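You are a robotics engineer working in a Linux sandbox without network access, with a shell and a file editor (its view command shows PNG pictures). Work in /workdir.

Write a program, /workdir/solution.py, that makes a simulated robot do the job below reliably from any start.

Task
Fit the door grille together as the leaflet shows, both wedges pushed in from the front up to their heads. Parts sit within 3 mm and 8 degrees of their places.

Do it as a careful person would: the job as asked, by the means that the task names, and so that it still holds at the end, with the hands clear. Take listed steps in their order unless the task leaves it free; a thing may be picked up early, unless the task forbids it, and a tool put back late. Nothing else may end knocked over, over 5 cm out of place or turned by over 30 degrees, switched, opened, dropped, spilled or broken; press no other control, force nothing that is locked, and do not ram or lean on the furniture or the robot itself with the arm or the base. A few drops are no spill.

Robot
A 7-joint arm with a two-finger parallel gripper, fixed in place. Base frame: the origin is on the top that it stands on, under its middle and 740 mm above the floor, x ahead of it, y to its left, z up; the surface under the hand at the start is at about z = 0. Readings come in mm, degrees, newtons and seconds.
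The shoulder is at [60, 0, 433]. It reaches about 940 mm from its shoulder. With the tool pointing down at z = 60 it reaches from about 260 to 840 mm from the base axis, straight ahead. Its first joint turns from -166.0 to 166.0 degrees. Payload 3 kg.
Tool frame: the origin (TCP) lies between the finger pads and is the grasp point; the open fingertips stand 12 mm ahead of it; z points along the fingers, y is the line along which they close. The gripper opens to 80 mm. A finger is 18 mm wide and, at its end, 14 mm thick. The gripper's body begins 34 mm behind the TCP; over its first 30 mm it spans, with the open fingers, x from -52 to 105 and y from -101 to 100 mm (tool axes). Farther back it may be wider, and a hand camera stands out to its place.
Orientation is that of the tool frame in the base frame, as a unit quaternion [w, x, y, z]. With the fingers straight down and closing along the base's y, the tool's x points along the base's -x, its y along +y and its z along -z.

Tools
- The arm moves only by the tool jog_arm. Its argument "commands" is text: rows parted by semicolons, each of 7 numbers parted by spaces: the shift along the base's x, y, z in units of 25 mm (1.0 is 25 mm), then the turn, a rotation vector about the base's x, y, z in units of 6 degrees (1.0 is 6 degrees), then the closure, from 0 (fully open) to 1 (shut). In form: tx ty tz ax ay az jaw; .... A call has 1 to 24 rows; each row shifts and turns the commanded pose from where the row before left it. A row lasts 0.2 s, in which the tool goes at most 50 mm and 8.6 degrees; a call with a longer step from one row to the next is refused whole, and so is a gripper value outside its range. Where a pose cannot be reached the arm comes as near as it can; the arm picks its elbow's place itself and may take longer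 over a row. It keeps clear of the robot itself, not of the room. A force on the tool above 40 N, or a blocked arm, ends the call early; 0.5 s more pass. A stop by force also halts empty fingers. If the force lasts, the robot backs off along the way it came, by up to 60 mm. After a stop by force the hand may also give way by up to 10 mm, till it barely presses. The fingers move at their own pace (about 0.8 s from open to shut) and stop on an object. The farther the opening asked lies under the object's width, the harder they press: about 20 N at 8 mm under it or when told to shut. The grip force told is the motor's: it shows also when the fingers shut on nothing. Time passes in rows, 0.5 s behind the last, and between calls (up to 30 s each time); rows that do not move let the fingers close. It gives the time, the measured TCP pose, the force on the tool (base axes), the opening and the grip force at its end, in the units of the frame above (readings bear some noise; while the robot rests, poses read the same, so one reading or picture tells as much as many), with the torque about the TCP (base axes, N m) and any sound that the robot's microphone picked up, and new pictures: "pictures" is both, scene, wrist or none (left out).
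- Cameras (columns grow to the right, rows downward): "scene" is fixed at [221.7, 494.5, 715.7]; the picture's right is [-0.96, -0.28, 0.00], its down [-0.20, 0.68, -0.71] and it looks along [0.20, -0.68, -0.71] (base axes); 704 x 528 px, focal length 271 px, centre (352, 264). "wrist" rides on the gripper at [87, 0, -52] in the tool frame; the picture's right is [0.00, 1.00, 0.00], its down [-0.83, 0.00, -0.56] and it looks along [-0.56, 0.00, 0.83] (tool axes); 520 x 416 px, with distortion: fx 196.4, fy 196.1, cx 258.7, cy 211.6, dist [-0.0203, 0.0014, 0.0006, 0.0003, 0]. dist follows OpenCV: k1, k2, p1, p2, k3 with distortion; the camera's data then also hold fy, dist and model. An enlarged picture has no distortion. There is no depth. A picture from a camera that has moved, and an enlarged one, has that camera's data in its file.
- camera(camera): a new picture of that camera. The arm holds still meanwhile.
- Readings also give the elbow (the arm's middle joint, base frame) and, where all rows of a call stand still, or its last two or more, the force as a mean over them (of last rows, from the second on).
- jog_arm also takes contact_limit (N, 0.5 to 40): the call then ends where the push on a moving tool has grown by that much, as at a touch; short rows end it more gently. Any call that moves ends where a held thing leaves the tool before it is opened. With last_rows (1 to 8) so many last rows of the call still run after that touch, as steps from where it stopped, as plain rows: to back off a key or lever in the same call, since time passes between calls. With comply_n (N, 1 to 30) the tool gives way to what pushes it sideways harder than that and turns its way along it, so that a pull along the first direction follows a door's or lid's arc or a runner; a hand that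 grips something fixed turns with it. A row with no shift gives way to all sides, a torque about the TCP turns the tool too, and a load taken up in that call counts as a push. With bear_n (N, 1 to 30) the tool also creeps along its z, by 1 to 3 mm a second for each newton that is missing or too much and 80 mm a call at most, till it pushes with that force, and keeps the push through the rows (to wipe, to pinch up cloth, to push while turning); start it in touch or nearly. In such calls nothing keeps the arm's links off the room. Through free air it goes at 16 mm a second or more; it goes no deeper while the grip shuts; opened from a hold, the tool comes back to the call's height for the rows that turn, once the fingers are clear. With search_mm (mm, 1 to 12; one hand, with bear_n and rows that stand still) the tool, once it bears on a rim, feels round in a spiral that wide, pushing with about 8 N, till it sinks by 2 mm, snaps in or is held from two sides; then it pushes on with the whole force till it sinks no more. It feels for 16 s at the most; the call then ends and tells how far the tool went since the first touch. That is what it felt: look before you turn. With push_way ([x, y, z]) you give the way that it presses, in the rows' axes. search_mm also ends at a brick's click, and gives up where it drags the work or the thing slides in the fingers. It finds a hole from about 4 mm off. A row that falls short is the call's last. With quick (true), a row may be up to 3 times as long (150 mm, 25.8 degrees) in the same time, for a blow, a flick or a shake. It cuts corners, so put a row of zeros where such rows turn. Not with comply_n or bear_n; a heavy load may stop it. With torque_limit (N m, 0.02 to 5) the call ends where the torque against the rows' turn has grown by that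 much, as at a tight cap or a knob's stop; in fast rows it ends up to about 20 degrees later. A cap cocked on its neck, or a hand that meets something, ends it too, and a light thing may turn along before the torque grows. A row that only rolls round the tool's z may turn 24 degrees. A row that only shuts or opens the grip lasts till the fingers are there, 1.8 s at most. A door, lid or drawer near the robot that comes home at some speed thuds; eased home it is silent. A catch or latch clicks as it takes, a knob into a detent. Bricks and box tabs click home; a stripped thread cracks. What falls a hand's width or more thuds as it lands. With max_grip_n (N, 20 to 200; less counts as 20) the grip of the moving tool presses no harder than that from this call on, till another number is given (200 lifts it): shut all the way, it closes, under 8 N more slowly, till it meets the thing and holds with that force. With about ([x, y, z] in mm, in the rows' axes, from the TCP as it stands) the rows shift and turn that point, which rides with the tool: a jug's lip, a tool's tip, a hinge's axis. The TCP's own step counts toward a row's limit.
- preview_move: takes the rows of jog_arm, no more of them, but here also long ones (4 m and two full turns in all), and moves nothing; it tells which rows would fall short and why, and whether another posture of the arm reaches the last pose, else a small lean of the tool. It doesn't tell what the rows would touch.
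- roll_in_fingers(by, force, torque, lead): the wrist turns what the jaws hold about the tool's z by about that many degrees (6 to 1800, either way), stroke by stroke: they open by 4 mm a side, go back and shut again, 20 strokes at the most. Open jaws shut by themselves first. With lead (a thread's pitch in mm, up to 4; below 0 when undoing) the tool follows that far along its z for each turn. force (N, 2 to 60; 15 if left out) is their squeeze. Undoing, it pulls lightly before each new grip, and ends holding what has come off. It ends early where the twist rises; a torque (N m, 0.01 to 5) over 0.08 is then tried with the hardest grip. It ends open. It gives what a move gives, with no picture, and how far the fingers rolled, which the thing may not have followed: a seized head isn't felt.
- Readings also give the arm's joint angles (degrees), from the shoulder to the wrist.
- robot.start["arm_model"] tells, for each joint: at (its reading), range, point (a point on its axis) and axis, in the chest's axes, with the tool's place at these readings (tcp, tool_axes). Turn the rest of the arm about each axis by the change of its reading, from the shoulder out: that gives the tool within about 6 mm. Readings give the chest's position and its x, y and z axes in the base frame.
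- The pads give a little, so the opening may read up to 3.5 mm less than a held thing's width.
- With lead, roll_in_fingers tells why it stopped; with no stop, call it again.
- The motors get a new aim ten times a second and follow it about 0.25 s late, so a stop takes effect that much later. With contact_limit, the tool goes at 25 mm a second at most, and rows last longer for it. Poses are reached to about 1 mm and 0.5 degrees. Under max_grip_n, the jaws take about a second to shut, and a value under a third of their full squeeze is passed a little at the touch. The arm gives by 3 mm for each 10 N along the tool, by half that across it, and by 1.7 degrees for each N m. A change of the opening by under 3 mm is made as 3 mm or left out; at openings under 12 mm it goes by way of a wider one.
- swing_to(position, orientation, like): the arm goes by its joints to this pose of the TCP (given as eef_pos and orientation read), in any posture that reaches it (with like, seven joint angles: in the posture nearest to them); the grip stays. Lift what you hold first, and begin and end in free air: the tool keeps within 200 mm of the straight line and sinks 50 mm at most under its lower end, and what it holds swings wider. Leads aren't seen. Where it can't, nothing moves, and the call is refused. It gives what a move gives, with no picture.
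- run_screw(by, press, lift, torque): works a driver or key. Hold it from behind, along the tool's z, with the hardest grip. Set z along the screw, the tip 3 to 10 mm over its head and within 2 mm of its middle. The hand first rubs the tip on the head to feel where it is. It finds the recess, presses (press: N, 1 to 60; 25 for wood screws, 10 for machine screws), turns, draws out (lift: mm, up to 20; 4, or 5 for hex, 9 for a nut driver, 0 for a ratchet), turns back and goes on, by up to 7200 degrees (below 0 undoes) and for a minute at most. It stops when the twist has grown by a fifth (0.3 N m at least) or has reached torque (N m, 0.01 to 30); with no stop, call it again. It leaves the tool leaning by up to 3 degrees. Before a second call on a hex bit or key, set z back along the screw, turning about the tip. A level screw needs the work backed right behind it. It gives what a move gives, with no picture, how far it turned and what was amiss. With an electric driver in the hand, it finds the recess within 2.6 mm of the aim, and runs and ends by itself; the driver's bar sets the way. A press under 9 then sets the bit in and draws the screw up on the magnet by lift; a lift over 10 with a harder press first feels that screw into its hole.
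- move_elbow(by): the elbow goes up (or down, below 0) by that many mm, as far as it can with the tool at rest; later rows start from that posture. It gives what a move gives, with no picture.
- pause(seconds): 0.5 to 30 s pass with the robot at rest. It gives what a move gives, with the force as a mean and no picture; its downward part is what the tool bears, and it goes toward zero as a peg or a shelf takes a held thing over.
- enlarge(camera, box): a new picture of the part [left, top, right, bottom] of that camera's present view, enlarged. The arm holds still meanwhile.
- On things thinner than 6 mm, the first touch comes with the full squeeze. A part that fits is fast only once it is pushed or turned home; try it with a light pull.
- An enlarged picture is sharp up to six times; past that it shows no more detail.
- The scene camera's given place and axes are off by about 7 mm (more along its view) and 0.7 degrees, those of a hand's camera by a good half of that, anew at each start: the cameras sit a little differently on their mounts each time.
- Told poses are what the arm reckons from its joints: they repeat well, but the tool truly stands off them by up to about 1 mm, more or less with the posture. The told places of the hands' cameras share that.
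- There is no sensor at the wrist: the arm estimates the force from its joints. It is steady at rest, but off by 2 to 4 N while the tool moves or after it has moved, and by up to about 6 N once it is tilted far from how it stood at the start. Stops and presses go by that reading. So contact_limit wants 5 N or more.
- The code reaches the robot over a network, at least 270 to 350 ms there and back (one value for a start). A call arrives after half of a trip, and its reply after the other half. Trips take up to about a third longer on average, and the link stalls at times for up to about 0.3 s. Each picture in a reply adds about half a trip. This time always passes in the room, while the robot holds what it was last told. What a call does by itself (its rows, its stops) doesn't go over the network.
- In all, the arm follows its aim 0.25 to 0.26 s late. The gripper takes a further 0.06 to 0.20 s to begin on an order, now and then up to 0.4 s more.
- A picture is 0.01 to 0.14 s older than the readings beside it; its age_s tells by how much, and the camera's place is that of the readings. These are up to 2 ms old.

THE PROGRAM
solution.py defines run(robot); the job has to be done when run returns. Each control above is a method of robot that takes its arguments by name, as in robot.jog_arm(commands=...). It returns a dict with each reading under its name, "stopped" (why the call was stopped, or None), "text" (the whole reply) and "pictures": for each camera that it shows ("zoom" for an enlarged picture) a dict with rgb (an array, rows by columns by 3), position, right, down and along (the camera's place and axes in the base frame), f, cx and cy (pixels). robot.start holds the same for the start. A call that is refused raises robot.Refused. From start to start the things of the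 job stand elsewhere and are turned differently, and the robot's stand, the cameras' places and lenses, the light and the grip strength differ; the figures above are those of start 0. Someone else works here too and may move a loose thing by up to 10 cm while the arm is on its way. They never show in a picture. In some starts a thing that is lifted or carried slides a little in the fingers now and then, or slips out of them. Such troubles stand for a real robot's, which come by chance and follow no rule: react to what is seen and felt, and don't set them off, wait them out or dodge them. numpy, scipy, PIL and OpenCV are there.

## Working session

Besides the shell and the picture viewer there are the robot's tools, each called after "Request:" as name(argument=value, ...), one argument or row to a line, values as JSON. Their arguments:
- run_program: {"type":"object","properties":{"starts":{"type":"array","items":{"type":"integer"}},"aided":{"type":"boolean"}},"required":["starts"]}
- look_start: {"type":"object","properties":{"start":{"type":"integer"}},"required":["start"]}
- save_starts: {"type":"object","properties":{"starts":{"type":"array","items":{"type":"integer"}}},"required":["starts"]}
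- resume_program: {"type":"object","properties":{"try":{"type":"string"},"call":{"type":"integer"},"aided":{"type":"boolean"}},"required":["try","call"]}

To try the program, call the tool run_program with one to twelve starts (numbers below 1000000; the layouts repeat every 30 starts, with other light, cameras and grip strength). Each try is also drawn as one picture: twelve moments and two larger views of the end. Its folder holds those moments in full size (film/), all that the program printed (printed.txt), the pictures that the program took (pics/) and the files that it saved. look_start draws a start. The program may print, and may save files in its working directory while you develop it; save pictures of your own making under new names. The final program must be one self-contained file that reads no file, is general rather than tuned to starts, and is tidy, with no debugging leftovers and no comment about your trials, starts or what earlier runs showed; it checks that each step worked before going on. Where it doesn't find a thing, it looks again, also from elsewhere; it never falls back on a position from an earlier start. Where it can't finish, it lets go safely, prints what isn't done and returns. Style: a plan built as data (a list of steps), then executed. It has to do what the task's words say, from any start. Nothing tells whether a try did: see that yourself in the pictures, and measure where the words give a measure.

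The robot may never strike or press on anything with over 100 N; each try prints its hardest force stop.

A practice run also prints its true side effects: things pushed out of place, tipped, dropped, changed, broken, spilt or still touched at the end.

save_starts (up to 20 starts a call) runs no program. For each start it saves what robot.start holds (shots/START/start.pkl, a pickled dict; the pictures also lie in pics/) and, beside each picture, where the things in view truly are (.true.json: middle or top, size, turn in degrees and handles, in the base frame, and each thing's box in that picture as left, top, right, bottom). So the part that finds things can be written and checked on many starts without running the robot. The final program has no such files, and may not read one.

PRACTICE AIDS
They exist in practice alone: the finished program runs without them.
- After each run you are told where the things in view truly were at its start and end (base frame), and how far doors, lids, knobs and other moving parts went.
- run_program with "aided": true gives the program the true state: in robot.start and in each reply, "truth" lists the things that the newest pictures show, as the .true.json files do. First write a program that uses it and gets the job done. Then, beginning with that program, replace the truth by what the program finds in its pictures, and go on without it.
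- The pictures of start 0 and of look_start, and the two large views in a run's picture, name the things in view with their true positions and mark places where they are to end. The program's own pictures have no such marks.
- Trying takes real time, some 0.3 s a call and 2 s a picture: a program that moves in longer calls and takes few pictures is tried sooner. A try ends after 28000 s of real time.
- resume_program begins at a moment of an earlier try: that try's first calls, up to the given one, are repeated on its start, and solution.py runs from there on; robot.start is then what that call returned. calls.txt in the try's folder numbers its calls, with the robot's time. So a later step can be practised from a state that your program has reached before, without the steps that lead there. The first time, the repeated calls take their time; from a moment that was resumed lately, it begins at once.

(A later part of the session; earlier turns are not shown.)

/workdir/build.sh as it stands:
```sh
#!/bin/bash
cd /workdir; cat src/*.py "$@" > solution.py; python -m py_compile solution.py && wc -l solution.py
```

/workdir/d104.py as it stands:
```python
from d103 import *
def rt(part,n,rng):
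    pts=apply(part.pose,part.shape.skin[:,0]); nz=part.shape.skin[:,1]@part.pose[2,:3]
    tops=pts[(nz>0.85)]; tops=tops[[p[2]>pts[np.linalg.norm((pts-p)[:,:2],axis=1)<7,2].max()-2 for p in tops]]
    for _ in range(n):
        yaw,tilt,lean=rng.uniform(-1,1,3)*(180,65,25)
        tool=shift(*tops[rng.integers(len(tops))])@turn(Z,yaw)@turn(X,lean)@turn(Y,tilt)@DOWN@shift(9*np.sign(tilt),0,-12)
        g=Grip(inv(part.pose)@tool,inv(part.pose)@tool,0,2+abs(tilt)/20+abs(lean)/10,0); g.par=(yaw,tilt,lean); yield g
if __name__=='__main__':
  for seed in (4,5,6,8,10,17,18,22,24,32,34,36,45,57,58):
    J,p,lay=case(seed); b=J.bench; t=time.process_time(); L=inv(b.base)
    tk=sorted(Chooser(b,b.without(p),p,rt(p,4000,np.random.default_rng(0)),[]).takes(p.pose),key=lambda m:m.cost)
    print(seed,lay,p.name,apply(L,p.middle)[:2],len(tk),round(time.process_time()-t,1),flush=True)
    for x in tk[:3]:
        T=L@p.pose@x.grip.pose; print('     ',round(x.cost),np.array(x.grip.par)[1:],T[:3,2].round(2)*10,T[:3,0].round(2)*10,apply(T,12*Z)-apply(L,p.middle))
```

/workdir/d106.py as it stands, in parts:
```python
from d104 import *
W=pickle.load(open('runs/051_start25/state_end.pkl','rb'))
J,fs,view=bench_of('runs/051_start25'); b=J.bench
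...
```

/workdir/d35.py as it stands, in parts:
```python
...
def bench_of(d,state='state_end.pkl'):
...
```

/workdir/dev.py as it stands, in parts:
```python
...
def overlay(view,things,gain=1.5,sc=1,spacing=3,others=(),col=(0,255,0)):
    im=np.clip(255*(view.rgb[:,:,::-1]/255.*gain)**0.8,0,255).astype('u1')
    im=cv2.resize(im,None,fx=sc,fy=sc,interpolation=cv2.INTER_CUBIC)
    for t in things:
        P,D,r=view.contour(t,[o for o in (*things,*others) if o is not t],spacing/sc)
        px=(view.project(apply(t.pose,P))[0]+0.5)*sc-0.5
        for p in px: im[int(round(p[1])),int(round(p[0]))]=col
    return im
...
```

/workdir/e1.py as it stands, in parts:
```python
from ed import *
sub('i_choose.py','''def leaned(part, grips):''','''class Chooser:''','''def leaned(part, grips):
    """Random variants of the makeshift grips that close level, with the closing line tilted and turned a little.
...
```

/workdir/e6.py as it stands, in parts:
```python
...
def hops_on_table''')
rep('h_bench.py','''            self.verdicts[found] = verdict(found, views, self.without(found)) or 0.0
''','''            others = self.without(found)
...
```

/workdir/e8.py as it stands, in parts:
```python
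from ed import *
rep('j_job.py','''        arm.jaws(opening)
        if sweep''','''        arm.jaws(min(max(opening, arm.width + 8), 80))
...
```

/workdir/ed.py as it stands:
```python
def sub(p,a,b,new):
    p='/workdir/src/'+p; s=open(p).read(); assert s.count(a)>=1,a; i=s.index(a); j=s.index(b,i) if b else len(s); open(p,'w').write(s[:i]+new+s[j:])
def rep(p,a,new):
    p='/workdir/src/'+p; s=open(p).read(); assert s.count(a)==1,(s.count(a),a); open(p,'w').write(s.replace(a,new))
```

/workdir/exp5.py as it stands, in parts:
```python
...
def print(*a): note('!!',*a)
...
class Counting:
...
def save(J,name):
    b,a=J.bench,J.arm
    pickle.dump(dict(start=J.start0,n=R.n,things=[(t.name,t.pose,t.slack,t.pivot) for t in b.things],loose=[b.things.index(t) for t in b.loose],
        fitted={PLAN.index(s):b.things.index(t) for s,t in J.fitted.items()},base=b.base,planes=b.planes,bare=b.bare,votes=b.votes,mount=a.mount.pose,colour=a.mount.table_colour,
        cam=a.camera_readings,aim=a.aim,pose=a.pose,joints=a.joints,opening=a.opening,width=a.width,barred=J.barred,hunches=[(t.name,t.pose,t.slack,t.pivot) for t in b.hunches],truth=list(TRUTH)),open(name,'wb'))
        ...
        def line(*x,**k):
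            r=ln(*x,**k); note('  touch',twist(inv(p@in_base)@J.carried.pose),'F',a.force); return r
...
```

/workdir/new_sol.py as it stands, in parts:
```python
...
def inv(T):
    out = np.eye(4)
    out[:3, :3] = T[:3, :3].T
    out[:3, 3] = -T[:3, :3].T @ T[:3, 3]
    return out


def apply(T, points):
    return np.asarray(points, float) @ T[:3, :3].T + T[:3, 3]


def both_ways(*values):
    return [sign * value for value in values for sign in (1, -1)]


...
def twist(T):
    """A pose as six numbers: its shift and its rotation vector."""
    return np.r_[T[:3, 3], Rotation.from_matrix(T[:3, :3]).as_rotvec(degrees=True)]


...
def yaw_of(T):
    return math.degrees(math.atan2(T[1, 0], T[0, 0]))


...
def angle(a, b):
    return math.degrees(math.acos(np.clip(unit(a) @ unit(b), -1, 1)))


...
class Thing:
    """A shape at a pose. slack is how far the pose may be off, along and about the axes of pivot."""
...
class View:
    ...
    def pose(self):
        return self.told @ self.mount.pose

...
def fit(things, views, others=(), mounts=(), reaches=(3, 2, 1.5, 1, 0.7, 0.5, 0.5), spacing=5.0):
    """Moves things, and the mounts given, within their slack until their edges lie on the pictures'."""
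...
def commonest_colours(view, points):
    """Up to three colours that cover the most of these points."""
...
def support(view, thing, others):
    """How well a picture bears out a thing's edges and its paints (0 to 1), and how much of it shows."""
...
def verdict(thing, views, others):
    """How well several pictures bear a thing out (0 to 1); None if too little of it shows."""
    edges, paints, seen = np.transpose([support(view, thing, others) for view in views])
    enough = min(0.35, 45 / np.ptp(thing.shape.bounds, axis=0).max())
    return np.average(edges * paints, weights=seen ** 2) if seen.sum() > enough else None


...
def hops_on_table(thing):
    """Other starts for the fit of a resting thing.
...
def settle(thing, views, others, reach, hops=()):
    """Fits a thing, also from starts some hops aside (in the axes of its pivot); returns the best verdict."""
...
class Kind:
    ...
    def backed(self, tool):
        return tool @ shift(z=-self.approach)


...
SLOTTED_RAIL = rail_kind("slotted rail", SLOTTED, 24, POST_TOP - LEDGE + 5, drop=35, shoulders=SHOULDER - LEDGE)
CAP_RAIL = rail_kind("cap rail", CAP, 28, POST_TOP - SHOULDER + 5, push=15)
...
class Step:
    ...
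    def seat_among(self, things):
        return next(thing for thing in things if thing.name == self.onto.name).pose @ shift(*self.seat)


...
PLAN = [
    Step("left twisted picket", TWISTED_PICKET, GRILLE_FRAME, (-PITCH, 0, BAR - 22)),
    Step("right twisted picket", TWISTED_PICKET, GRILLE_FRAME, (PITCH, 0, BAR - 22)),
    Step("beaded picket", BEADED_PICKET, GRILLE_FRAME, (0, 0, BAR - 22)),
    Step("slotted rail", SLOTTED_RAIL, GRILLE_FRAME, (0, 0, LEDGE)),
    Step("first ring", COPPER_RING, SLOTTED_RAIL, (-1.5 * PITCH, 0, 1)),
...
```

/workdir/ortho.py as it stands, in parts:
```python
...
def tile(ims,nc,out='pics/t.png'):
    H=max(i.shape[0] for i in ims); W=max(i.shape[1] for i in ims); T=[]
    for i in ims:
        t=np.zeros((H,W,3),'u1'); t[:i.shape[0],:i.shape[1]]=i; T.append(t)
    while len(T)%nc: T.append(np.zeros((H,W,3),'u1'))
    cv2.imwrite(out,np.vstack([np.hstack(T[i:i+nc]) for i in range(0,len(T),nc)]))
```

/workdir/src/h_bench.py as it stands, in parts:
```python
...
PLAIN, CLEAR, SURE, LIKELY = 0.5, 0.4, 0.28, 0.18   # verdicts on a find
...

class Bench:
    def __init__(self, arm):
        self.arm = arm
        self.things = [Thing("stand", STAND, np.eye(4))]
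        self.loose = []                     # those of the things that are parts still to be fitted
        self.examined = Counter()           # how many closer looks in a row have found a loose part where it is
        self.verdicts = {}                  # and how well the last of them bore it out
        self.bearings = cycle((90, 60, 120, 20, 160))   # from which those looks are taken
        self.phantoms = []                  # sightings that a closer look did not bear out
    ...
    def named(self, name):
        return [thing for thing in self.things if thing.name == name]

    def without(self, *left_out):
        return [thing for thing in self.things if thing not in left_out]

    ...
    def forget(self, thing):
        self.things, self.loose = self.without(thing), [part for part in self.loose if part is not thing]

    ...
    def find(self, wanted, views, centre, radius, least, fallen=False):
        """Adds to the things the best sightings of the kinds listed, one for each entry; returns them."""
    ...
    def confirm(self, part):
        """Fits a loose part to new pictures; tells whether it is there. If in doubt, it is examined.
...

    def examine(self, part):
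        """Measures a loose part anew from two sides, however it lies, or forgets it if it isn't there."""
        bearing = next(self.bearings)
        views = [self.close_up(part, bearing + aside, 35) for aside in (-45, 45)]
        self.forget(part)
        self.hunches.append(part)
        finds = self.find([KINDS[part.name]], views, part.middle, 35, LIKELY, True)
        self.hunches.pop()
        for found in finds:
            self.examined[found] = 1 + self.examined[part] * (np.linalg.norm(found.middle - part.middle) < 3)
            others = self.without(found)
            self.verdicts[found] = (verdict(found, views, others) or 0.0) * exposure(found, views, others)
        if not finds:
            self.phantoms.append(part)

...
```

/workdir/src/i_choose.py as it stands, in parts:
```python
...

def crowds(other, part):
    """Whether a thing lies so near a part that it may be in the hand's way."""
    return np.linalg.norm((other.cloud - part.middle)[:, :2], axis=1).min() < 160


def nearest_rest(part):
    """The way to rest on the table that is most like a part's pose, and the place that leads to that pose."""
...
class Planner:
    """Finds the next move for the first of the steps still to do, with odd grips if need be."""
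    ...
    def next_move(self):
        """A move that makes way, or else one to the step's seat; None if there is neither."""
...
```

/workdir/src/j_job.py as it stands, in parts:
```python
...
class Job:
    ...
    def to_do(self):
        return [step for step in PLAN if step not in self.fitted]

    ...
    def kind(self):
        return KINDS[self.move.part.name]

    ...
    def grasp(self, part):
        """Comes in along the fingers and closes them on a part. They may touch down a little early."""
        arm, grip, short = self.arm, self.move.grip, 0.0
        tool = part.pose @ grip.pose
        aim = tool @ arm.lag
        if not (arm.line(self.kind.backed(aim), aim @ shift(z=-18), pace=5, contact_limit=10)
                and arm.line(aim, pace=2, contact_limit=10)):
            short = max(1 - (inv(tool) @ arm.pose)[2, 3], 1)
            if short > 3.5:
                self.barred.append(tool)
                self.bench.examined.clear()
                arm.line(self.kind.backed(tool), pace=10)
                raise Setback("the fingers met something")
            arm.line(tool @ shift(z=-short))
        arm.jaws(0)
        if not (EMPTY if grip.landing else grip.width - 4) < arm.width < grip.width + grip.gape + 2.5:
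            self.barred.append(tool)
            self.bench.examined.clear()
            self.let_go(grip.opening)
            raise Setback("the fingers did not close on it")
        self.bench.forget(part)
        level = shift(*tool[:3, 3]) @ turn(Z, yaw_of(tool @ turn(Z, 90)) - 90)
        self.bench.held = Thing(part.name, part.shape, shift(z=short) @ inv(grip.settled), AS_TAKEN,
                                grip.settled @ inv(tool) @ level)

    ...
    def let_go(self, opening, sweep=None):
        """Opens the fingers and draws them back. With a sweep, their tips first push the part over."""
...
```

View /workdir/runs/052_start25/film.png

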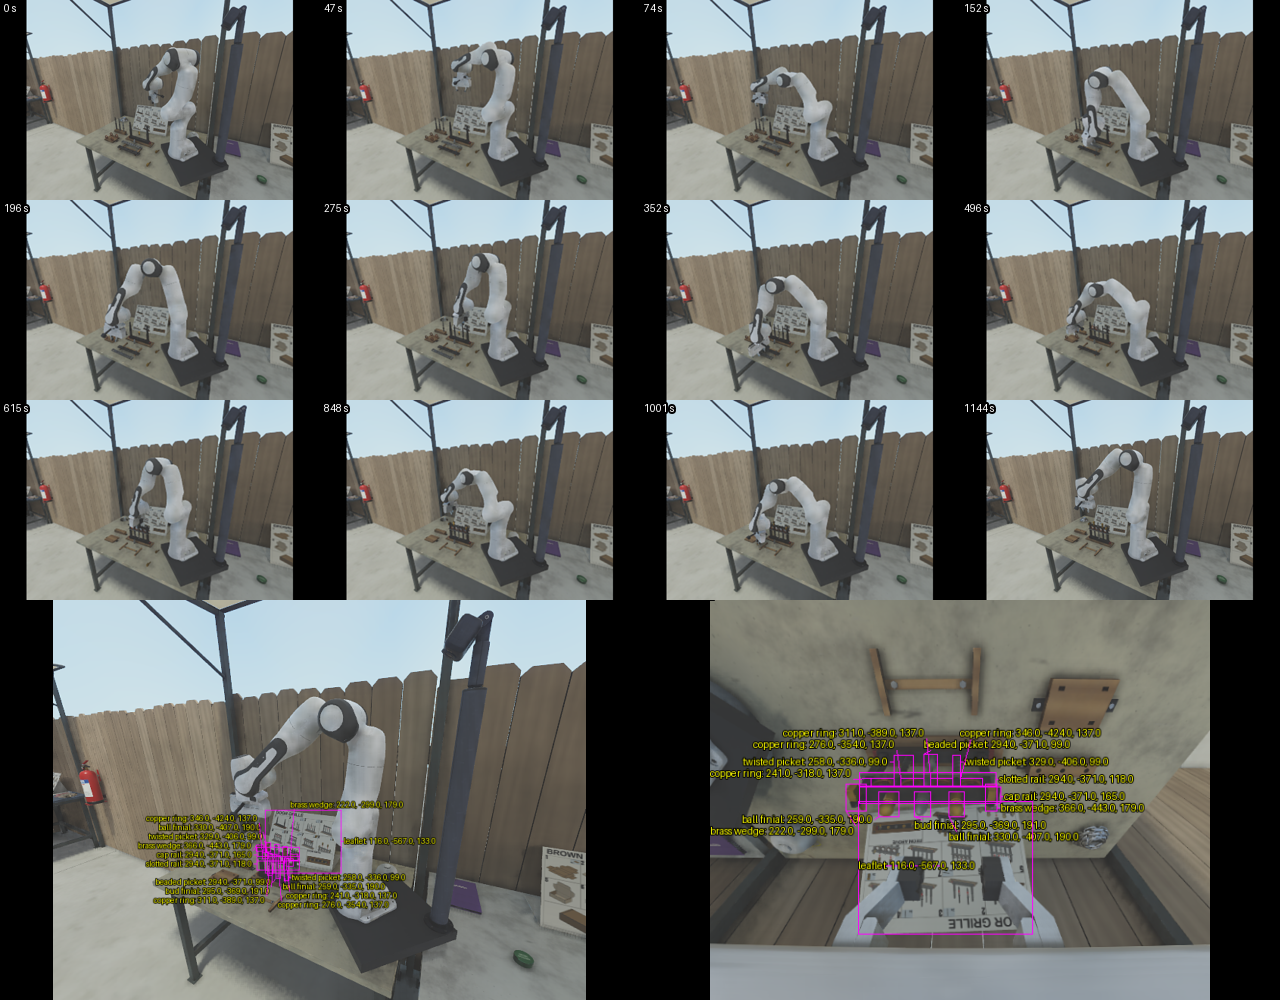

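```bash
cd /workdir && ./build.sh && cp solution.py final_v2.py && cp -r src src_bak18 && md5sum solution.py && diff final_v1.py solution.py; awk 'length>120' solution.py | wc -l; grep -nE "open\(|pickle|truth|RESUME" solution.py; ls runs | sed 's/.*start//' | sort -nu | tr '\n' ' '; ls shots | sort -n | tr '\n' ' '
```

```text
2446 solution.py
fb3212dd7dc9f19a39035068c384e5e7  solution.py
1766a1767
> TOUCHES = 15000                             # random ways to touch a part that are tried where room is scarce
1816a1818,1828
> def odd_touches(part):
>     """Random ways to put the shut finger tips on any high spot of a part, with the hand leaning to any side."""
>     points = apply(part.pose, part.shape.skin[:, 0])
>     level = points[part.shape.skin[:, 1] @ part.pose[2, :3] > 0.85]
>     tops = [top for top in level if top[2] > points[np.linalg.norm((points - top)[:, :2], axis=1) < 7, 2].max() - 2]
>     for top in islice(cycle(tops), TOUCHES):
>         yaw, tilt, lean = DICE.uniform(-1, 1, 3) * (180, 60, 22)
>         tool = shift(*top) @ turn(Z, yaw) @ turn(X, lean) @ turn(Y, tilt) @ DOWN @ shift(9 * np.sign(tilt), 0, -12)
>         yield Grip(inv(part.pose) @ tool, inv(part.pose) @ tool, 0, 3 + abs(tilt) / 20 + abs(lean) / 5, 0)
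> 
> 
2004,2007c2016,2021
<         move = Chooser(bench, others, part, touches(part), self.barred).to_slide(slides, onward)
<         if move and onward(move.laid) < STUCK:
<             return move
<         return self.clear_away(self.neighbours(part), part) or move
---
>         moves = []
>         for ways in (touches, odd_touches):
>             moves.append(Chooser(bench, others, part, ways(part), self.barred).to_slide(slides, onward))
>             if moves[-1] and onward(moves[-1].laid) < STUCK:
>                 return moves[-1]
>         return self.clear_away(self.neighbours(part), part) or cheapest(moves)
0
0 1 2 3 4 5 6 7 8 9 10 11 12 13 14 15 16 17 18 19 20 21 22 23 24 25 26 27 28 29 30 31 32 33 34 35 36 37 38 41 42 43 44 45 46 47 48 49 68 72 73 74 79 0 1 2 3 4 5 6 7 8 9 10 11 12 13 14 15 16 17 18 19 
```

Request:
run_program(
  starts=[120,126,132,138,145],
)

```text
start 120: the program ran to its end; ended at 995 s after 475 calls; force stops 0; side effects: none; picture: runs/053_start120/film.png
truly, at the start (base frame, mm): twisted picket middle [815.0, 10.0, 95.0], turned 180.0 degrees; ball finial middle [476.0, -41.0, 21.0], turned 157.0 degrees; beaded picket middle [705.0, 10.0, 95.0], turned -180.0 degrees; bud finial middle [239.0, 275.0, 22.0], turned -32.0 degrees; twisted picket middle [760.0, 10.0, 95.0], turned 180.0 degrees; ball finial middle [270.0, 67.0, 21.0], turned 71.0 degrees; copper ring middle [790.0, 170.0, 29.0], turned 180.0 degrees; copper ring middle [790.0, 110.0, 29.0], turned 180.0 degrees; copper ring middle [710.0, 170.0, 29.0], turned 180.0 degrees; copper ring middle [710.0, 110.0, 29.0], turned 180.0 degrees; slotted rail middle [449.0, 153.0, 16.0], turned 179.0 degrees; cap rail middle [470.0, 207.0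, 16.0], turned 180.0 degrees; brass wedge middle [301.0, 255.0, 10.0], turned 179.0 degrees; brass wedge middle [190.0, 153.0, 10.0], turned -168.0 degrees; leaflet middle [570.0, -242.0, 133.0], turned 179.0 degrees
truly, at the end (base frame, mm): twisted picket middle [520.0, 45.0, 99.0], turned -178.0 degrees; ball finial middle [421.0, 44.0, 190.0], turned 171.0 degrees; beaded picket middle [470.0, 45.0, 99.0], turned -180.0 degrees; bud finial middle [470.0, 45.0, 191.0], turned -31.0 degrees; twisted picket middle [420.0, 45.0, 99.0], turned -179.0 degrees; ball finial middle [520.0, 45.0, 190.0], turned 70.0 degrees; copper ring middle [395.0, 44.0, 137.0], turned -180.0 degrees; copper ring middle [446.0, 45.0, 137.0], turned -180.0 degrees; copper ring middle [546.0, 45.0, 137.0], turned -180.0 degrees; copper ring middle [496.0, 45.0, 137.0], turned -179.0 degrees; slotted rail middle [471.0, 44.0, 118.0], turned -180.0 degrees; cap rail middle [470.0, 45.0, 165.0], turned -180.0 degrees; brass wedge middle [572.0, 44.0, 179.0], turned -180.0 degrees; brass wedge middle [368.0, 44.0, 179.0], turned 180.0 degrees; leaflet middle [570.0, -242.0, 133.0], turned 179.0 degrees
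left twisted picket: it has left the fingers
second ring: it has left the fingers
cap rail: it has left the fingers
The grille is together.

start 126: the program ran to its end; ended at 934 s after 460 calls; force stops 0; side effects: none; picture: runs/053_start126/film.png
truly, at the start (base frame, mm): twisted picket middle [815.0, 10.0, 95.0], turned 180.0 degrees; ball finial middle [466.0, -28.0, 21.0], turned 75.0 degrees; beaded picket middle [705.0, 10.0, 95.0], turned -180.0 degrees; bud finial middle [333.0, 283.0, 22.0], turned 76.0 degrees; twisted picket middle [760.0, 10.0, 95.0], turned 180.0 degrees; ball finial middle [265.0, 70.0, 21.0], turned -158.0 degrees; copper ring middle [790.0, 170.0, 29.0], turned 180.0 degrees; copper ring middle [790.0, 110.0, 29.0], turned 180.0 degrees; copper ring middle [710.0, 170.0, 29.0], turned 180.0 degrees; copper ring middle [710.0, 110.0, 29.0], turned 180.0 degrees; slotted rail middle [484.0, 116.0, 11.0], turned -180.0 degrees; cap rail middle [470.0, 207.0, 16.0], turned 180.0 degrees; brass wedge middle [217.0, 105.0, 10.0], turned 173.0 degrees; brass wedge middle [223.0, 227.0, 10.0], turned 156.0 degrees; leaflet middle [460.0, -212.0, 133.0], turned 178.0 degrees
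truly, at the end (base frame, mm): twisted picket middle [420.0, 45.0, 99.0], turned -180.0 degrees; ball finial middle [420.0, 45.0, 190.0], turned -149.0 degrees; beaded picket middle [470.0, 45.0, 99.0], turned -179.0 degrees; bud finial middle [470.0, 45.0, 191.0], turned 76.0 degrees; twisted picket middle [520.0, 45.0, 99.0], turned -179.0 degrees; ball finial middle [521.0, 46.0, 190.0], turned -158.0 degrees; copper ring middle [545.0, 45.0, 137.0], turned -180.0 degrees; copper ring middle [395.0, 44.0, 137.0], turned -180.0 degrees; copper ring middle [495.0, 45.0, 137.0], turned -180.0 degrees; copper ring middle [445.0, 45.0, 137.0], turned 180.0 degrees; slotted rail middle [470.0, 45.0, 118.0], turned -180.0 degrees; cap rail middle [470.0, 45.0, 165.0], turned -180.0 degrees; brass wedge middle [368.0, 44.0, 179.0], turned -180.0 degrees; brass wedge middle [572.0, 44.0, 179.0], turned -180.0 degrees; leaflet middle [460.0, -212.0, 133.0], turned 178.0 degrees
The grille is together.

start 132: the program ran to its end; ended at 953 s after 471 calls; force stops 0; side effects: none; picture: runs/053_start132/film.png
truly, at the start (base frame, mm): twisted picket middle [765.0, -40.0, 95.0], turned 180.0 degrees; ball finial middle [276.0, -82.0, 21.0], turned -29.0 degrees; beaded picket middle [655.0, -40.0, 95.0], turned -180.0 degrees; bud finial middle [390.0, -53.0, 22.0], turned -164.0 degrees; twisted picket middle [710.0, -40.0, 95.0], turned 180.0 degrees; ball finial middle [253.0, 111.0, 21.0], turned 162.0 degrees; copper ring middle [740.0, 120.0, 29.0], turned 180.0 degrees; copper ring middle [740.0, 60.0, 29.0], turned 180.0 degrees; copper ring middle [660.0, 120.0, 29.0], turned 180.0 degrees; copper ring middle [660.0, 60.0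, 29.0], turned 180.0 degrees; slotted rail middle [419.0, 79.0, 16.0], turned -179.0 degrees; cap rail middle [420.0, 157.0, 16.0], turned 180.0 degrees; brass wedge middle [209.0, 178.0, 10.0], turned 177.0 degrees; brass wedge middle [252.0, 173.0, 10.0], turned -141.0 degrees; leaflet middle [305.0, -265.0, 133.0], turned -167.0 degrees
truly, at the end (base frame, mm): twisted picket middle [370.0, -5.0, 99.0], turned 179.0 degrees; ball finial middle [370.0, -5.0, 190.0], turned 1.0 degrees; beaded picket middle [420.0, -5.0, 99.0], turned 179.0 degrees; bud finial middle [419.0, -5.0, 191.0], turned 31.0 degrees; twisted picket middle [470.0, -5.0, 99.0], turned -178.0 degrees; ball finial middle [469.0, -5.0, 190.0], turned 162.0 degrees; copper ring middle [496.0, -5.0, 137.0], turned 180.0 degrees; copper ring middle [345.0, -4.0, 137.0], turned 180.0 degrees; copper ring middle [446.0, -5.0, 137.0], turned 180.0 degrees; copper ring middle [395.0, -5.0, 137.0], turned -180.0 degrees; slotted rail middle [420.0, -5.0, 118.0], turned -180.0 degrees; cap rail middle [419.0, -6.0, 165.0], turned -180.0 degrees; brass wedge middle [522.0, -6.0, 179.0], turned -180.0 degrees; brass wedge middle [318.0, -6.0, 179.0], turned -180.0 degrees; leaflet middle [305.0, -265.0, 133.0], turned -167.0 degrees
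right wedge: it is no longer where it was
The grille is together.

start 138: the program ran to its end; ended at 939 s after 477 calls; force stops 0; side effects: none; picture: runs/053_start138/film.png
truly, at the start (base frame, mm): twisted picket middle [442.0, -711.0, 95.0], turned 135.0 degrees; ball finial middle [119.0, -453.0, 21.0], turned -141.0 degrees; beaded picket middle [364.0, -633.0, 95.0], turned 135.0 degrees; bud finial middle [10.0, -301.0, 22.0], turned 110.0 degrees; twisted picket middle [403.0, -672.0, 95.0], turned 135.0 degrees; ball finial middle [113.0, -211.0, 21.0], turned -107.0 degrees; copper ring middle [537.0, -580.0, 29.0], turned 135.0 degrees; copper ring middle [495.0, -622.0, 29.0], turned 135.0 degrees; copper ring middle [481.0, -523.0, 29.0], turned 135.0 degrees; copper ring middle [438.0, -566.0, 29.0], turned 135.0 degrees; slotted rail middle [292.0, -373.0, 16.0], turned 135.0 degrees; cap rail middle [334.0, -332.0, 16.0], turned 133.0 degrees; brass wedge middle [242.0, -204.0, 10.0], turned 103.0 degrees; brass wedge middle [34.0, -158.0, 10.0], turned 104.0 degrees; leaflet middle [8.0, -592.0, 133.0], turned 149.0 degrees
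truly, at the end (base frame, mm): twisted picket middle [187.0, -406.0, 99.0], turned 136.0 degrees; ball finial middle [188.0, -407.0, 190.0], turned -112.0 degrees; beaded picket middle [223.0, -442.0, 99.0], turned 135.0 degrees; bud finial middle [223.0, -443.0, 191.0], turned 110.0 degrees; twisted picket middle [258.0, -478.0, 99.0], turned 135.0 degrees; ball finial middle [258.0, -479.0, 190.0], turned -107.0 degrees; copper ring middle [170.0, -389.0, 137.0], turned 135.0 degrees; copper ring middle [241.0, -460.0, 137.0], turned 135.0 degrees; copper ring middle [206.0, -424.0, 137.0], turned 135.0 degrees; copper ring middle [277.0, -495.0, 137.0], turned 135.0 degrees; slotted rail middle [223.0, -442.0, 118.0], turned 135.0 degrees; cap rail middle [223.0, -442.0, 165.0], turned 135.0 degrees; brass wedge middle [294.0, -514.0, 179.0], turned 135.0 degrees; brass wedge middle [150.0, -371.0, 179.0], turned 135.0 degrees; leaflet middle [8.0, -592.0, 133.0], turned 149.0 degrees
The grille is together.

start 145: the program ran to its end; ended at 470 s after 209 calls; force stops 0; side effects: none; picture: runs/053_start145/film.png
truly, at the start (base frame, mm): twisted picket middle [513.0, -640.0, 95.0], turned 135.0 degrees; ball finial middle [278.0, -486.0, 21.0], turned -3.0 degrees; beaded picket middle [435.0, -562.0, 95.0], turned 135.0 degrees; bud finial middle [343.0, -355.0, 22.0], turned 46.0 degrees; twisted picket middle [474.0, -601.0, 95.0], turned 135.0 degrees; ball finial middle [206.0, -398.0, 21.0], turned 37.0 degrees; copper ring middle [608.0, -509.0, 29.0], turned 135.0 degrees; copper ring middle [566.0, -552.0, 29.0], turned 135.0 degrees; copper ring middle [552.0, -453.0, 29.0], turned 135.0 degrees; copper ring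 middle [509.0, -495.0, 29.0], turned 135.0 degrees; slotted rail middle [375.0, -325.0, 16.0], turned 135.0 degrees; cap rail middle [408.0, -257.0, 16.0], turned 135.0 degrees; brass wedge middle [268.0, -60.0, 10.0], turned 130.0 degrees; brass wedge middle [166.0, -168.0, 10.0], turned 119.0 degrees
truly, at the end (base frame, mm): twisted picket middle [258.0, -336.0, 99.0], turned 135.0 degrees; ball finial middle [278.0, -486.0, 21.0], turned -3.0 degrees; beaded picket middle [293.0, -372.0, 99.0], turned 136.0 degrees; bud finial middle [343.0, -355.0, 22.0], turned 46.0 degrees; twisted picket middle [329.0, -407.0, 99.0], turned 135.0 degrees; ball finial middle [206.0, -398.0, 21.0], turned 37.0 degrees; copper ring middle [608.0, -509.0, 29.0], turned 135.0 degrees; copper ring middle [566.0, -552.0, 29.0], turned 135.0 degrees; copper ring middle [552.0, -453.0, 29.0], turned 135.0 degrees; copper ring middle [509.0, -495.0, 29.0], turned 135.0 degrees; slotted rail middle [472.0, -233.0, 10.0], turned 141.0 degrees; cap rail middle [423.0, -241.0, 11.0], turned 151.0 degrees; brass wedge middle [268.0, -60.0, 10.0], turned 130.0 degrees; brass wedge middle [166.0, -168.0, 10.0], turned 119.0 degrees
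slotted rail: the fingers met something
slotted rail: the fingers met something
slotted rail: the fingers met something
slotted rail: it is no longer where it was
slotted rail: the fingers met something
slotted rail: the fingers met something
slotted rail: the fingers met something
slotted rail: the fingers met something
Stopped: the slotted rail could not be fitted
Not fitted: slotted rail, first ring, second ring, third ring, fourth ring, cap rail, left wedge, right wedge, left ball finial, right ball finial, bud finial.
```

```bash
cd /workdir; ls runs/053_start145/pics/*.png | xargs -n1 basename | tr '\n' ' '; echo; sed -n 40,209p runs/053_start145/calls.txt | awk '{printf "%s:%s:%s ", $1,$2,substr($4,1,3)}'; python - <<'E'
from PIL import Image,ImageDraw
import glob,os
fs=sorted(glob.glob('/workdir/runs/053_start145/pics/*.png'))
fs=[f for f in fs if int(os.path.basename(f)[:3])>40]
print(len(fs))
for part,sub in enumerate((fs[:30],fs[30:])):
    w,h=312,250
    M=Image.new('RGB',(6*w,((len(sub)+5)//6)*h))
    for i,f in enumerate(sub):
        m=Image.open(f).resize((w,h)); ImageDraw.Draw(m).text((4,4),os.path.basename(f)[:3],fill=(255,255,0)); M.paste(m,(i%6*w,i//6*h))
    M.save(f'/workdir/m145_{part}.png')
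E
```

```text
000_scene.png 000_wrist.png 002_wrist.png 005_zoom.png 006_zoom.png 007_zoom.png 010_zoom.png 011_zoom.png 012_zoom.png 014_zoom.png 016_zoom.png 017_zoom.png 019_zoom.png 020_zoom.png 022_zoom.png 025_wrist.png 028_zoom.png 030_zoom.png 033_zoom.png 036_zoom.png 039_zoom.png 041_zoom.png 044_zoom.png 050_zoom.png 057_zoom.png 059_zoom.png 061_zoom.png 067_zoom.png 068_wrist.png 083_zoom.png 084_zoom.png 089_zoom.png 090_zoom.png 102_zoom.png 103_zoom.png 107_zoom.png 108_zoom.png 114_zoom.png 115_zoom.png 118_zoom.png 119_zoom.png 131_zoom.png 132_zoom.png 136_zoom.png 137_zoom.png 141_zoom.png 142_zoom.png 147_zoom.png 148_zoom.png 152_zoom.png 153_zoom.png 164_zoom.png 165_zoom.png 168_zoom.png 169_zoom.png 175_zoom.png 176_zoom.png 182_zoom.png 183_zoom.png 189_zoom.png 190_zoom.png 198_wrist.png 199_zoom.png 208_zoom.png 209_zoom.png 211_zoom.png 213_zoom.png 217_zoom.png 218_wrist.png 224_zoom.png 225_zoom.png 232_wrist.png 233_zoom.png 239_zoom.png 241_zoom.png 
40:111.7:jog 41:114.2:swi 42:116.8:swi 43:118.5:jog 44:118.8:enl 45:120.1:jog 46:120.4:enl 47:122.8:swi 48:123.2:enl 49:129.5:jog 50:135.8:swi 51:137.5:jog 52:137.8:enl 53:138.3:cam 54:139.4:pre 55:142.1:jog 56:144.7:jog 57:145.9:jog 58:147.4:jog 59:148.8:jog 60:150.4:swi 61:151.7:jog 62:153.9:jog 63:155.6:jog 64:158.2:jog 65:160.3:jog 66:160.6:enl 67:161.1:enl 68:166.1:jog 69:171.9:swi 70:173.2:jog 71:173.6:enl 72:174.1:enl 73:175.2:pre 74:177.8:jog 75:180.7:jog 76:182.1:jog 77:184.5:jog 78:187.2:jog 79:189.9:swi 80:191.9:jog 81:193.0:jog 82:193.3:enl 83:193.9:enl 84:196.1:jog 85:200.1:jog 86:200.4:enl 87:200.9:enl 88:203.2:jog 89:207.8:jog 90:209.0:jog 91:211.0:jog 92:211.3:enl 93:211.8:enl 94:220.6:swi 95:221.1:enl 96:221.5:enl 97:222.6:pre 98:225.2:jog 99:228.1:jog 100:229.3:jog 101:231.8:jog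 102:234.0:jog 103:237.4:swi 104:238.8:swi 105:240.4:jog 106:241.5:jog 107:241.8:enl 108:242.3:enl 109:244.4:jog 110:248.4:jog 111:248.8:enl 112:249.3:enl 113:251.9:jog 114:253.8:jog 115:254.8:jog 116:255.2:enl 117:255.7:enl 118:260.9:jog 119:262.4:jog 120:264.5:jog 121:264.9:enl 122:265.4:enl 123:275.9:swi 124:277.1:jog 125:277.5:enl 126:278.0:enl 127:279.0:pre 128:281.6:jog 129:284.5:jog 130:285.9:jog 131:288.4:jog 132:290.9:jog 133:293.4:swi 134:295.4:jog 135:296.4:jog 136:296.8:enl 137:297.3:enl 138:299.5:jog 139:303.6:jog 140:303.9:enl 141:304.3:enl 142:306.5:jog 143:311.1:jog 144:312.3:jog 145:314.3:jog 146:314.6:enl 147:315.1:enl 148:318.0:jog 149:325.6:swi 150:326.8:jog 151:328.0:jog 152:328.3:enl 153:328.8:enl 154:330.1:pre 155:332.8:jog 156:334.7:jog 157:336.5:jog 158:342.4:swi 159:342.8:enl 160:343.3:enl 161:344.5:pre 162:347.2:jog 163:349.3:jog 164:351.2:jog 165:360.2:jog 166:361.4:jog 167:361.8:cam 168:362.3:enl 169:363.5:pre 170:366.2:jog 171:368.5:jog 172:370.4:jog 173:380.8:jog 174:386.1:swi 175:386.4:enl 176:386.9:enl 177:395.0:swi 178:395.3:enl 179:397.6:swi 180:397.9:enl 181:415.2:swi 182:416.2:jog 183:416.6:enl 184:417.1:cam 185:418.4:pre 186:421.0:jog 187:422.8:jog 188:424.5:jog 189:429.7:jog 190:430.0:enl 191:430.6:enl 192:431.8:pre 193:434.4:jog 194:436.8:jog 195:438.6:jog 196:447.2:swi 197:447.6:cam 198:448.2:enl 199:449.4:pre 200:452.1:jog 201:454.6:jog 202:456.4:jog 203:461.4:jog 204:461.7:enl 205:462.2:enl 206:463.4:pre 207:466.0:jog 208:467.8:jog 209:469.5:jog 54
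```

View /workdir/m145_0.png

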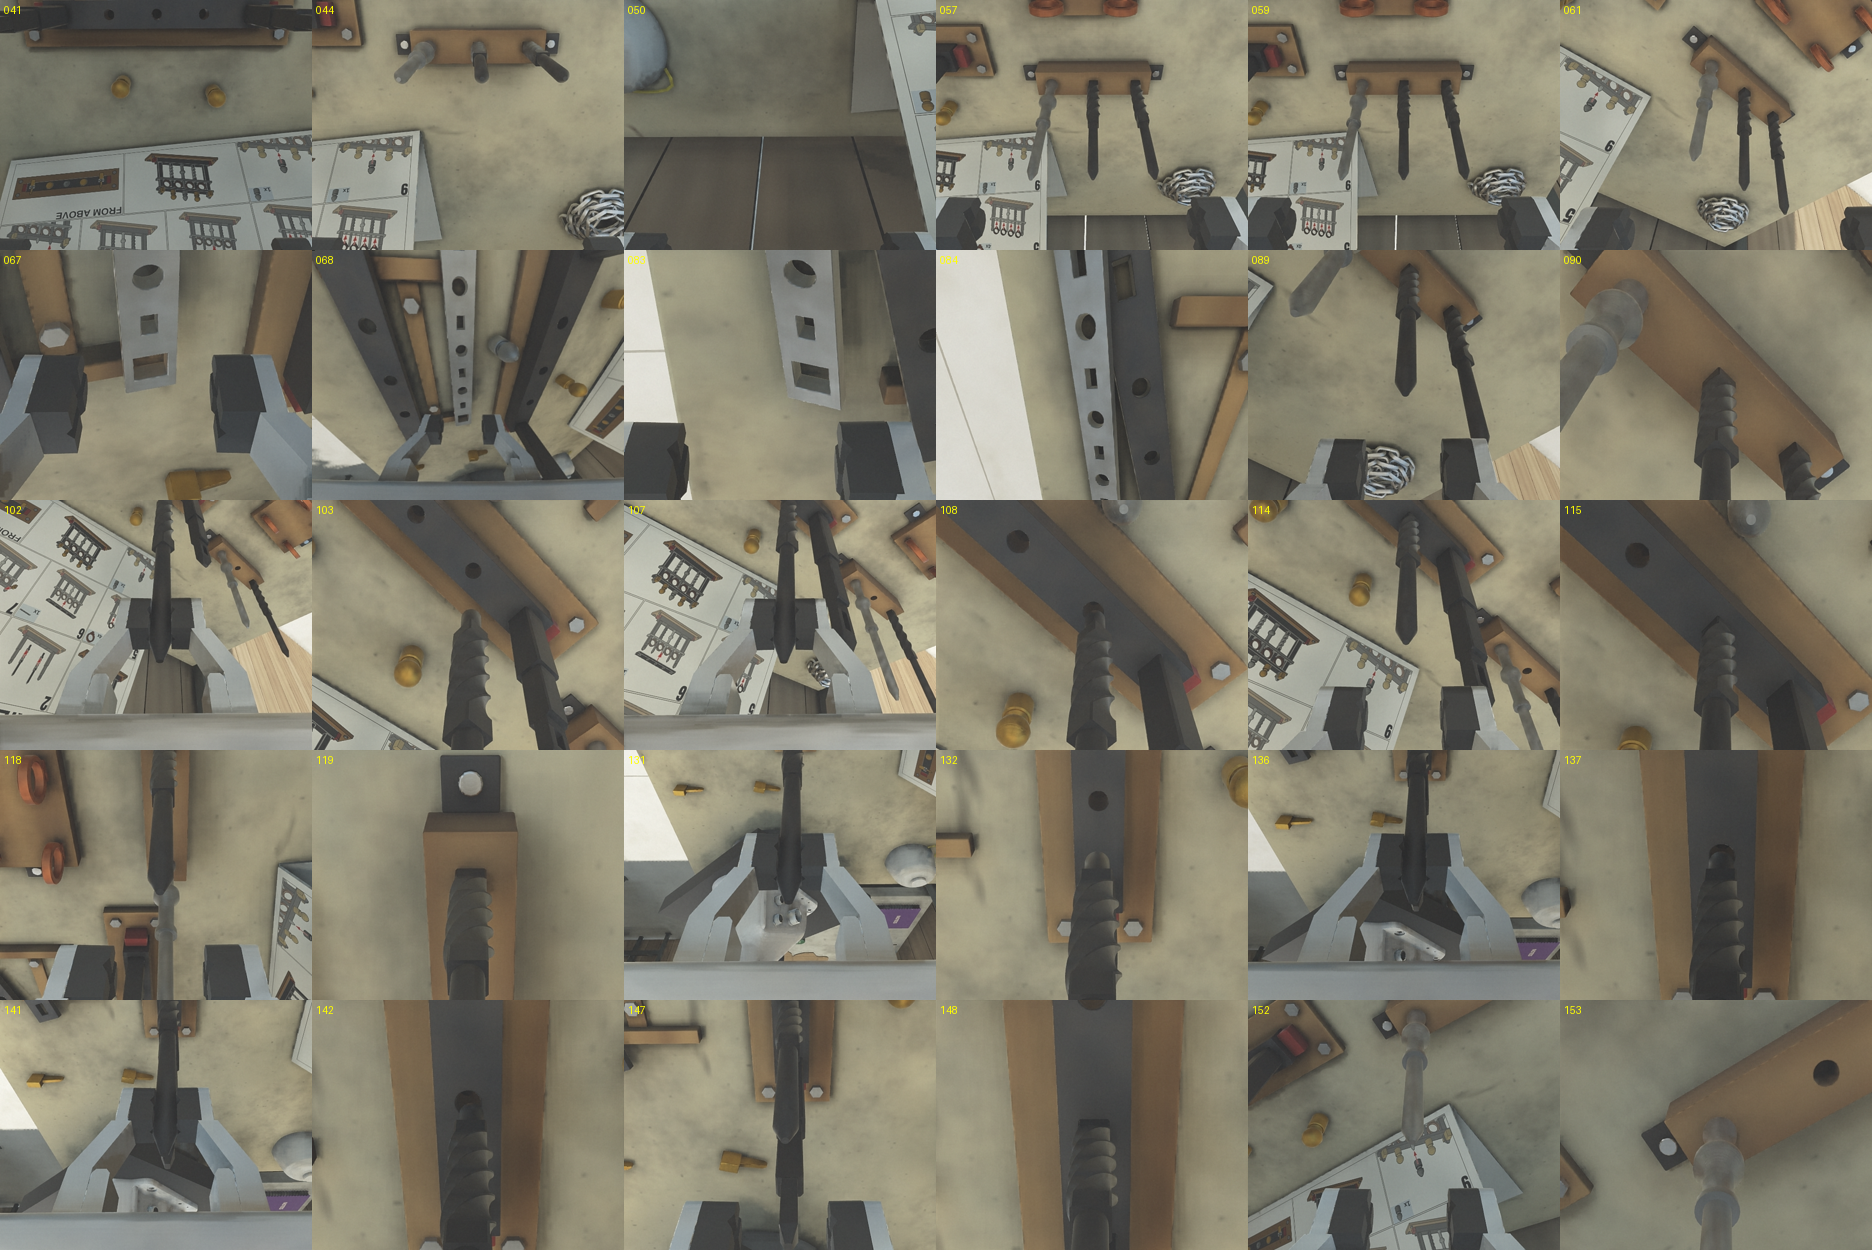

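View /workdir/m145_1.png

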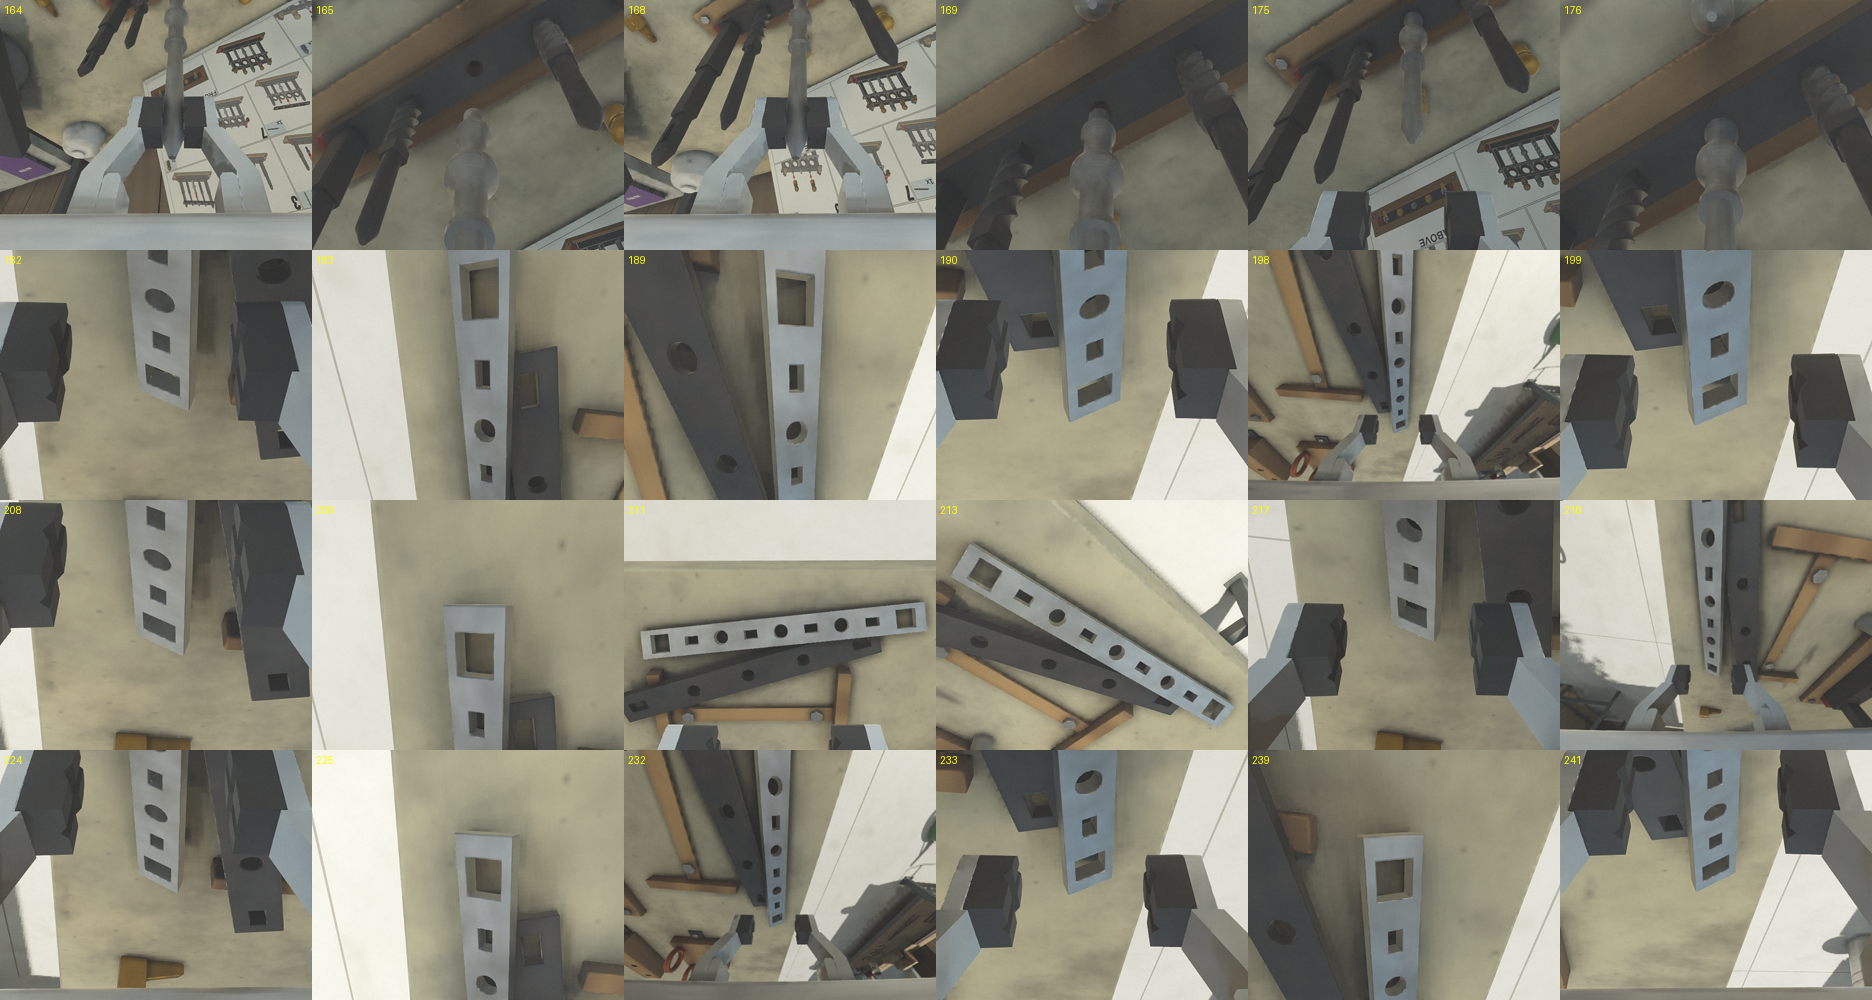

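```bash
cd /workdir && export OMP_NUM_THREADS=1 OPENBLAS_NUM_THREADS=1 && free -m | head -2; ls runs | cut -d_ -f1 | uniq -c | sort -k1,1nr | head -8 | tr '\n' ' '; python - <<'E'
from ed import rep
rep('h_bench.py','''    def examine(self, part):''','''    def doubt_around(self, part):
        """Makes sure anew of the loose parts round one that the fingers could not get at, for they may have moved."""
        self.examined.clear()
        for other in [other for other in self.loose if other is not part and crowds(other, part)]:
            self.confirm(other)

    def examine(self, part):''')
rep('j_job.py','''                self.bench.examined.clear()
                arm.line(self.kind.backed(tool), pace=10)
''','''                arm.line(self.kind.backed(tool), pace=10)
                self.bench.doubt_around(part)
''')
rep('j_job.py','''            self.bench.examined.clear()
            self.let_go(grip.opening)
''','''            self.let_go(grip.opening)
            self.bench.doubt_around(part)
''')
c='''def crowds(other, part):
    """Whether a thing lies so near a part that it may be in the hand's way."""
    return np.linalg.norm((other.cloud - part.middle)[:, :2], axis=1).min() < 160


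'''
rep('i_choose.py',c,'')
rep('h_bench.py','class Bench:',c+'class Bench:')
E
cat > d107.py <<'E'
from d104 import *
D='runs/053_start145/pics/'
J,fs,view=bench_of('runs/051_start25'); b=J.bench; a=J.arm; J.barred=[]; t0=time.process_time()
frame=b.named('frame')[0]; a.mount.pose=np.eye(4)
views=[view(D+f'{n:03d}_zoom.png') for n in (5,10,14,19)]
beside=[np.linspace((-170,y,0),(170,y,0),40) for y in both_ways(46,56)]
a.mount.table_colour=commonest_colours(view(D+'002_wrist.png'),apply(frame.pose,np.concatenate(beside)))[0]
m=views[0].mount; m.table_colour=a.mount.table_colour; m.pose=np.eye(4)
frame.slack,m.slack=(0.5,0.5,0,0,0,0.1),(4,4,4,0.5,0.5,0.5)
fit([frame],views,mounts=[m],reaches=(6,5,4,3,2,2,1.5,1,1,0.7,0.7)); print(twist(m.pose),[support(v,frame,[])[0] for v in views])
for p in list(b.loose):
    if 'picket' in p.name or p.name=='slotted rail': b.forget(p)
for s in PLAN[:3]:
    J.fitted[s]=Thing(s.kind.name,s.kind.shape,s.seat_among(b.things)); b.things.append(J.fitted[s])
def pics(ns,w=80):
    vs=[view(glob.glob(D+f'{n}_*.png')[0],w) for n in ns]
    for v in vs: v.scenery=list(b.things)
    return vs
vs=pics((211,213),36)
sl=b.find([SLOTTED_RAIL],vs,np.array([472,-233,0.]),35,LIKELY,True)[0]; print('slotted',sl.middle,yaw_of(sl.pose),angle(sl.pose[:3,2],Z))
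cap=b.named('cap rail')[0]; print('near',[o.name for o in b.loose if o is not sl and crowds(o,sl)])
for ns in ((182,183),(189,190),(198,199),(217,218)): print('stale cap',settle(replace(cap),pics(ns,36),b.without(cap),4,hops_on_table(cap)))
b.forget(cap); b.hunches.append(cap); vs=pics((211,213),36)
f=b.find([CAP_RAIL],vs,cap.middle,35,LIKELY,True); b.hunches.pop()
for c in f: print('cap',c.middle,yaw_of(c.pose),angle(c.pose[:3,2],Z),verdict(c,vs,b.without(c)))
tile([overlay(v,[sl,*f],1.1) for v in vs],2)
L=inv(b.base)
for odd in (False,True):
    mv=Planner(b,J.to_do(),[],odd).next_move()
    print(odd,mv and (mv.cost,mv.part.name,mv.grip.width,mv.grip.opening,mv.grip.pose[:3,3],mv.grip.pose[:3,2],mv.laid and mv.laid.middle),time.process_time()-t0)
    if mv: break
E
timeout 200 python d107.py
```

```text
               total        used        free      shared  buff/cache   available
Mem:            3984         379        3534          13         327        3605
     12 012      12 025       7 030       7 034       6 028       6 033       6 035       6 036 [1.1 3.4 3.4 0.8 0.1 0.1] [np.float64(0.266669160333188), np.float64(0.26837890518799323), np.float64(0.3149893857011446), np.float64(0.2955341143173984)]
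slotted [ 467.7 -227.7   18.1] 140.39414692572043 39.02907926581785
near ['cap rail']
stale cap 0.040858861872093505
stale cap 0.16600428951446483
stale cap 0.15539374964228178
stale cap 0.06984036309715637
cap [ 425.9 -236.4   20.9] -28.91274076209324 5.855145326696223 0.41140489349063714
False (np.float64(16.73089732382291), 'cap rail', 8, 41.101718411263874, array([-45. ,  -1.4,   8.3]), array([ 0. ,  0.3, -1. ]), array([-105.3, -330.4,    4. ])) 21.977343205
```

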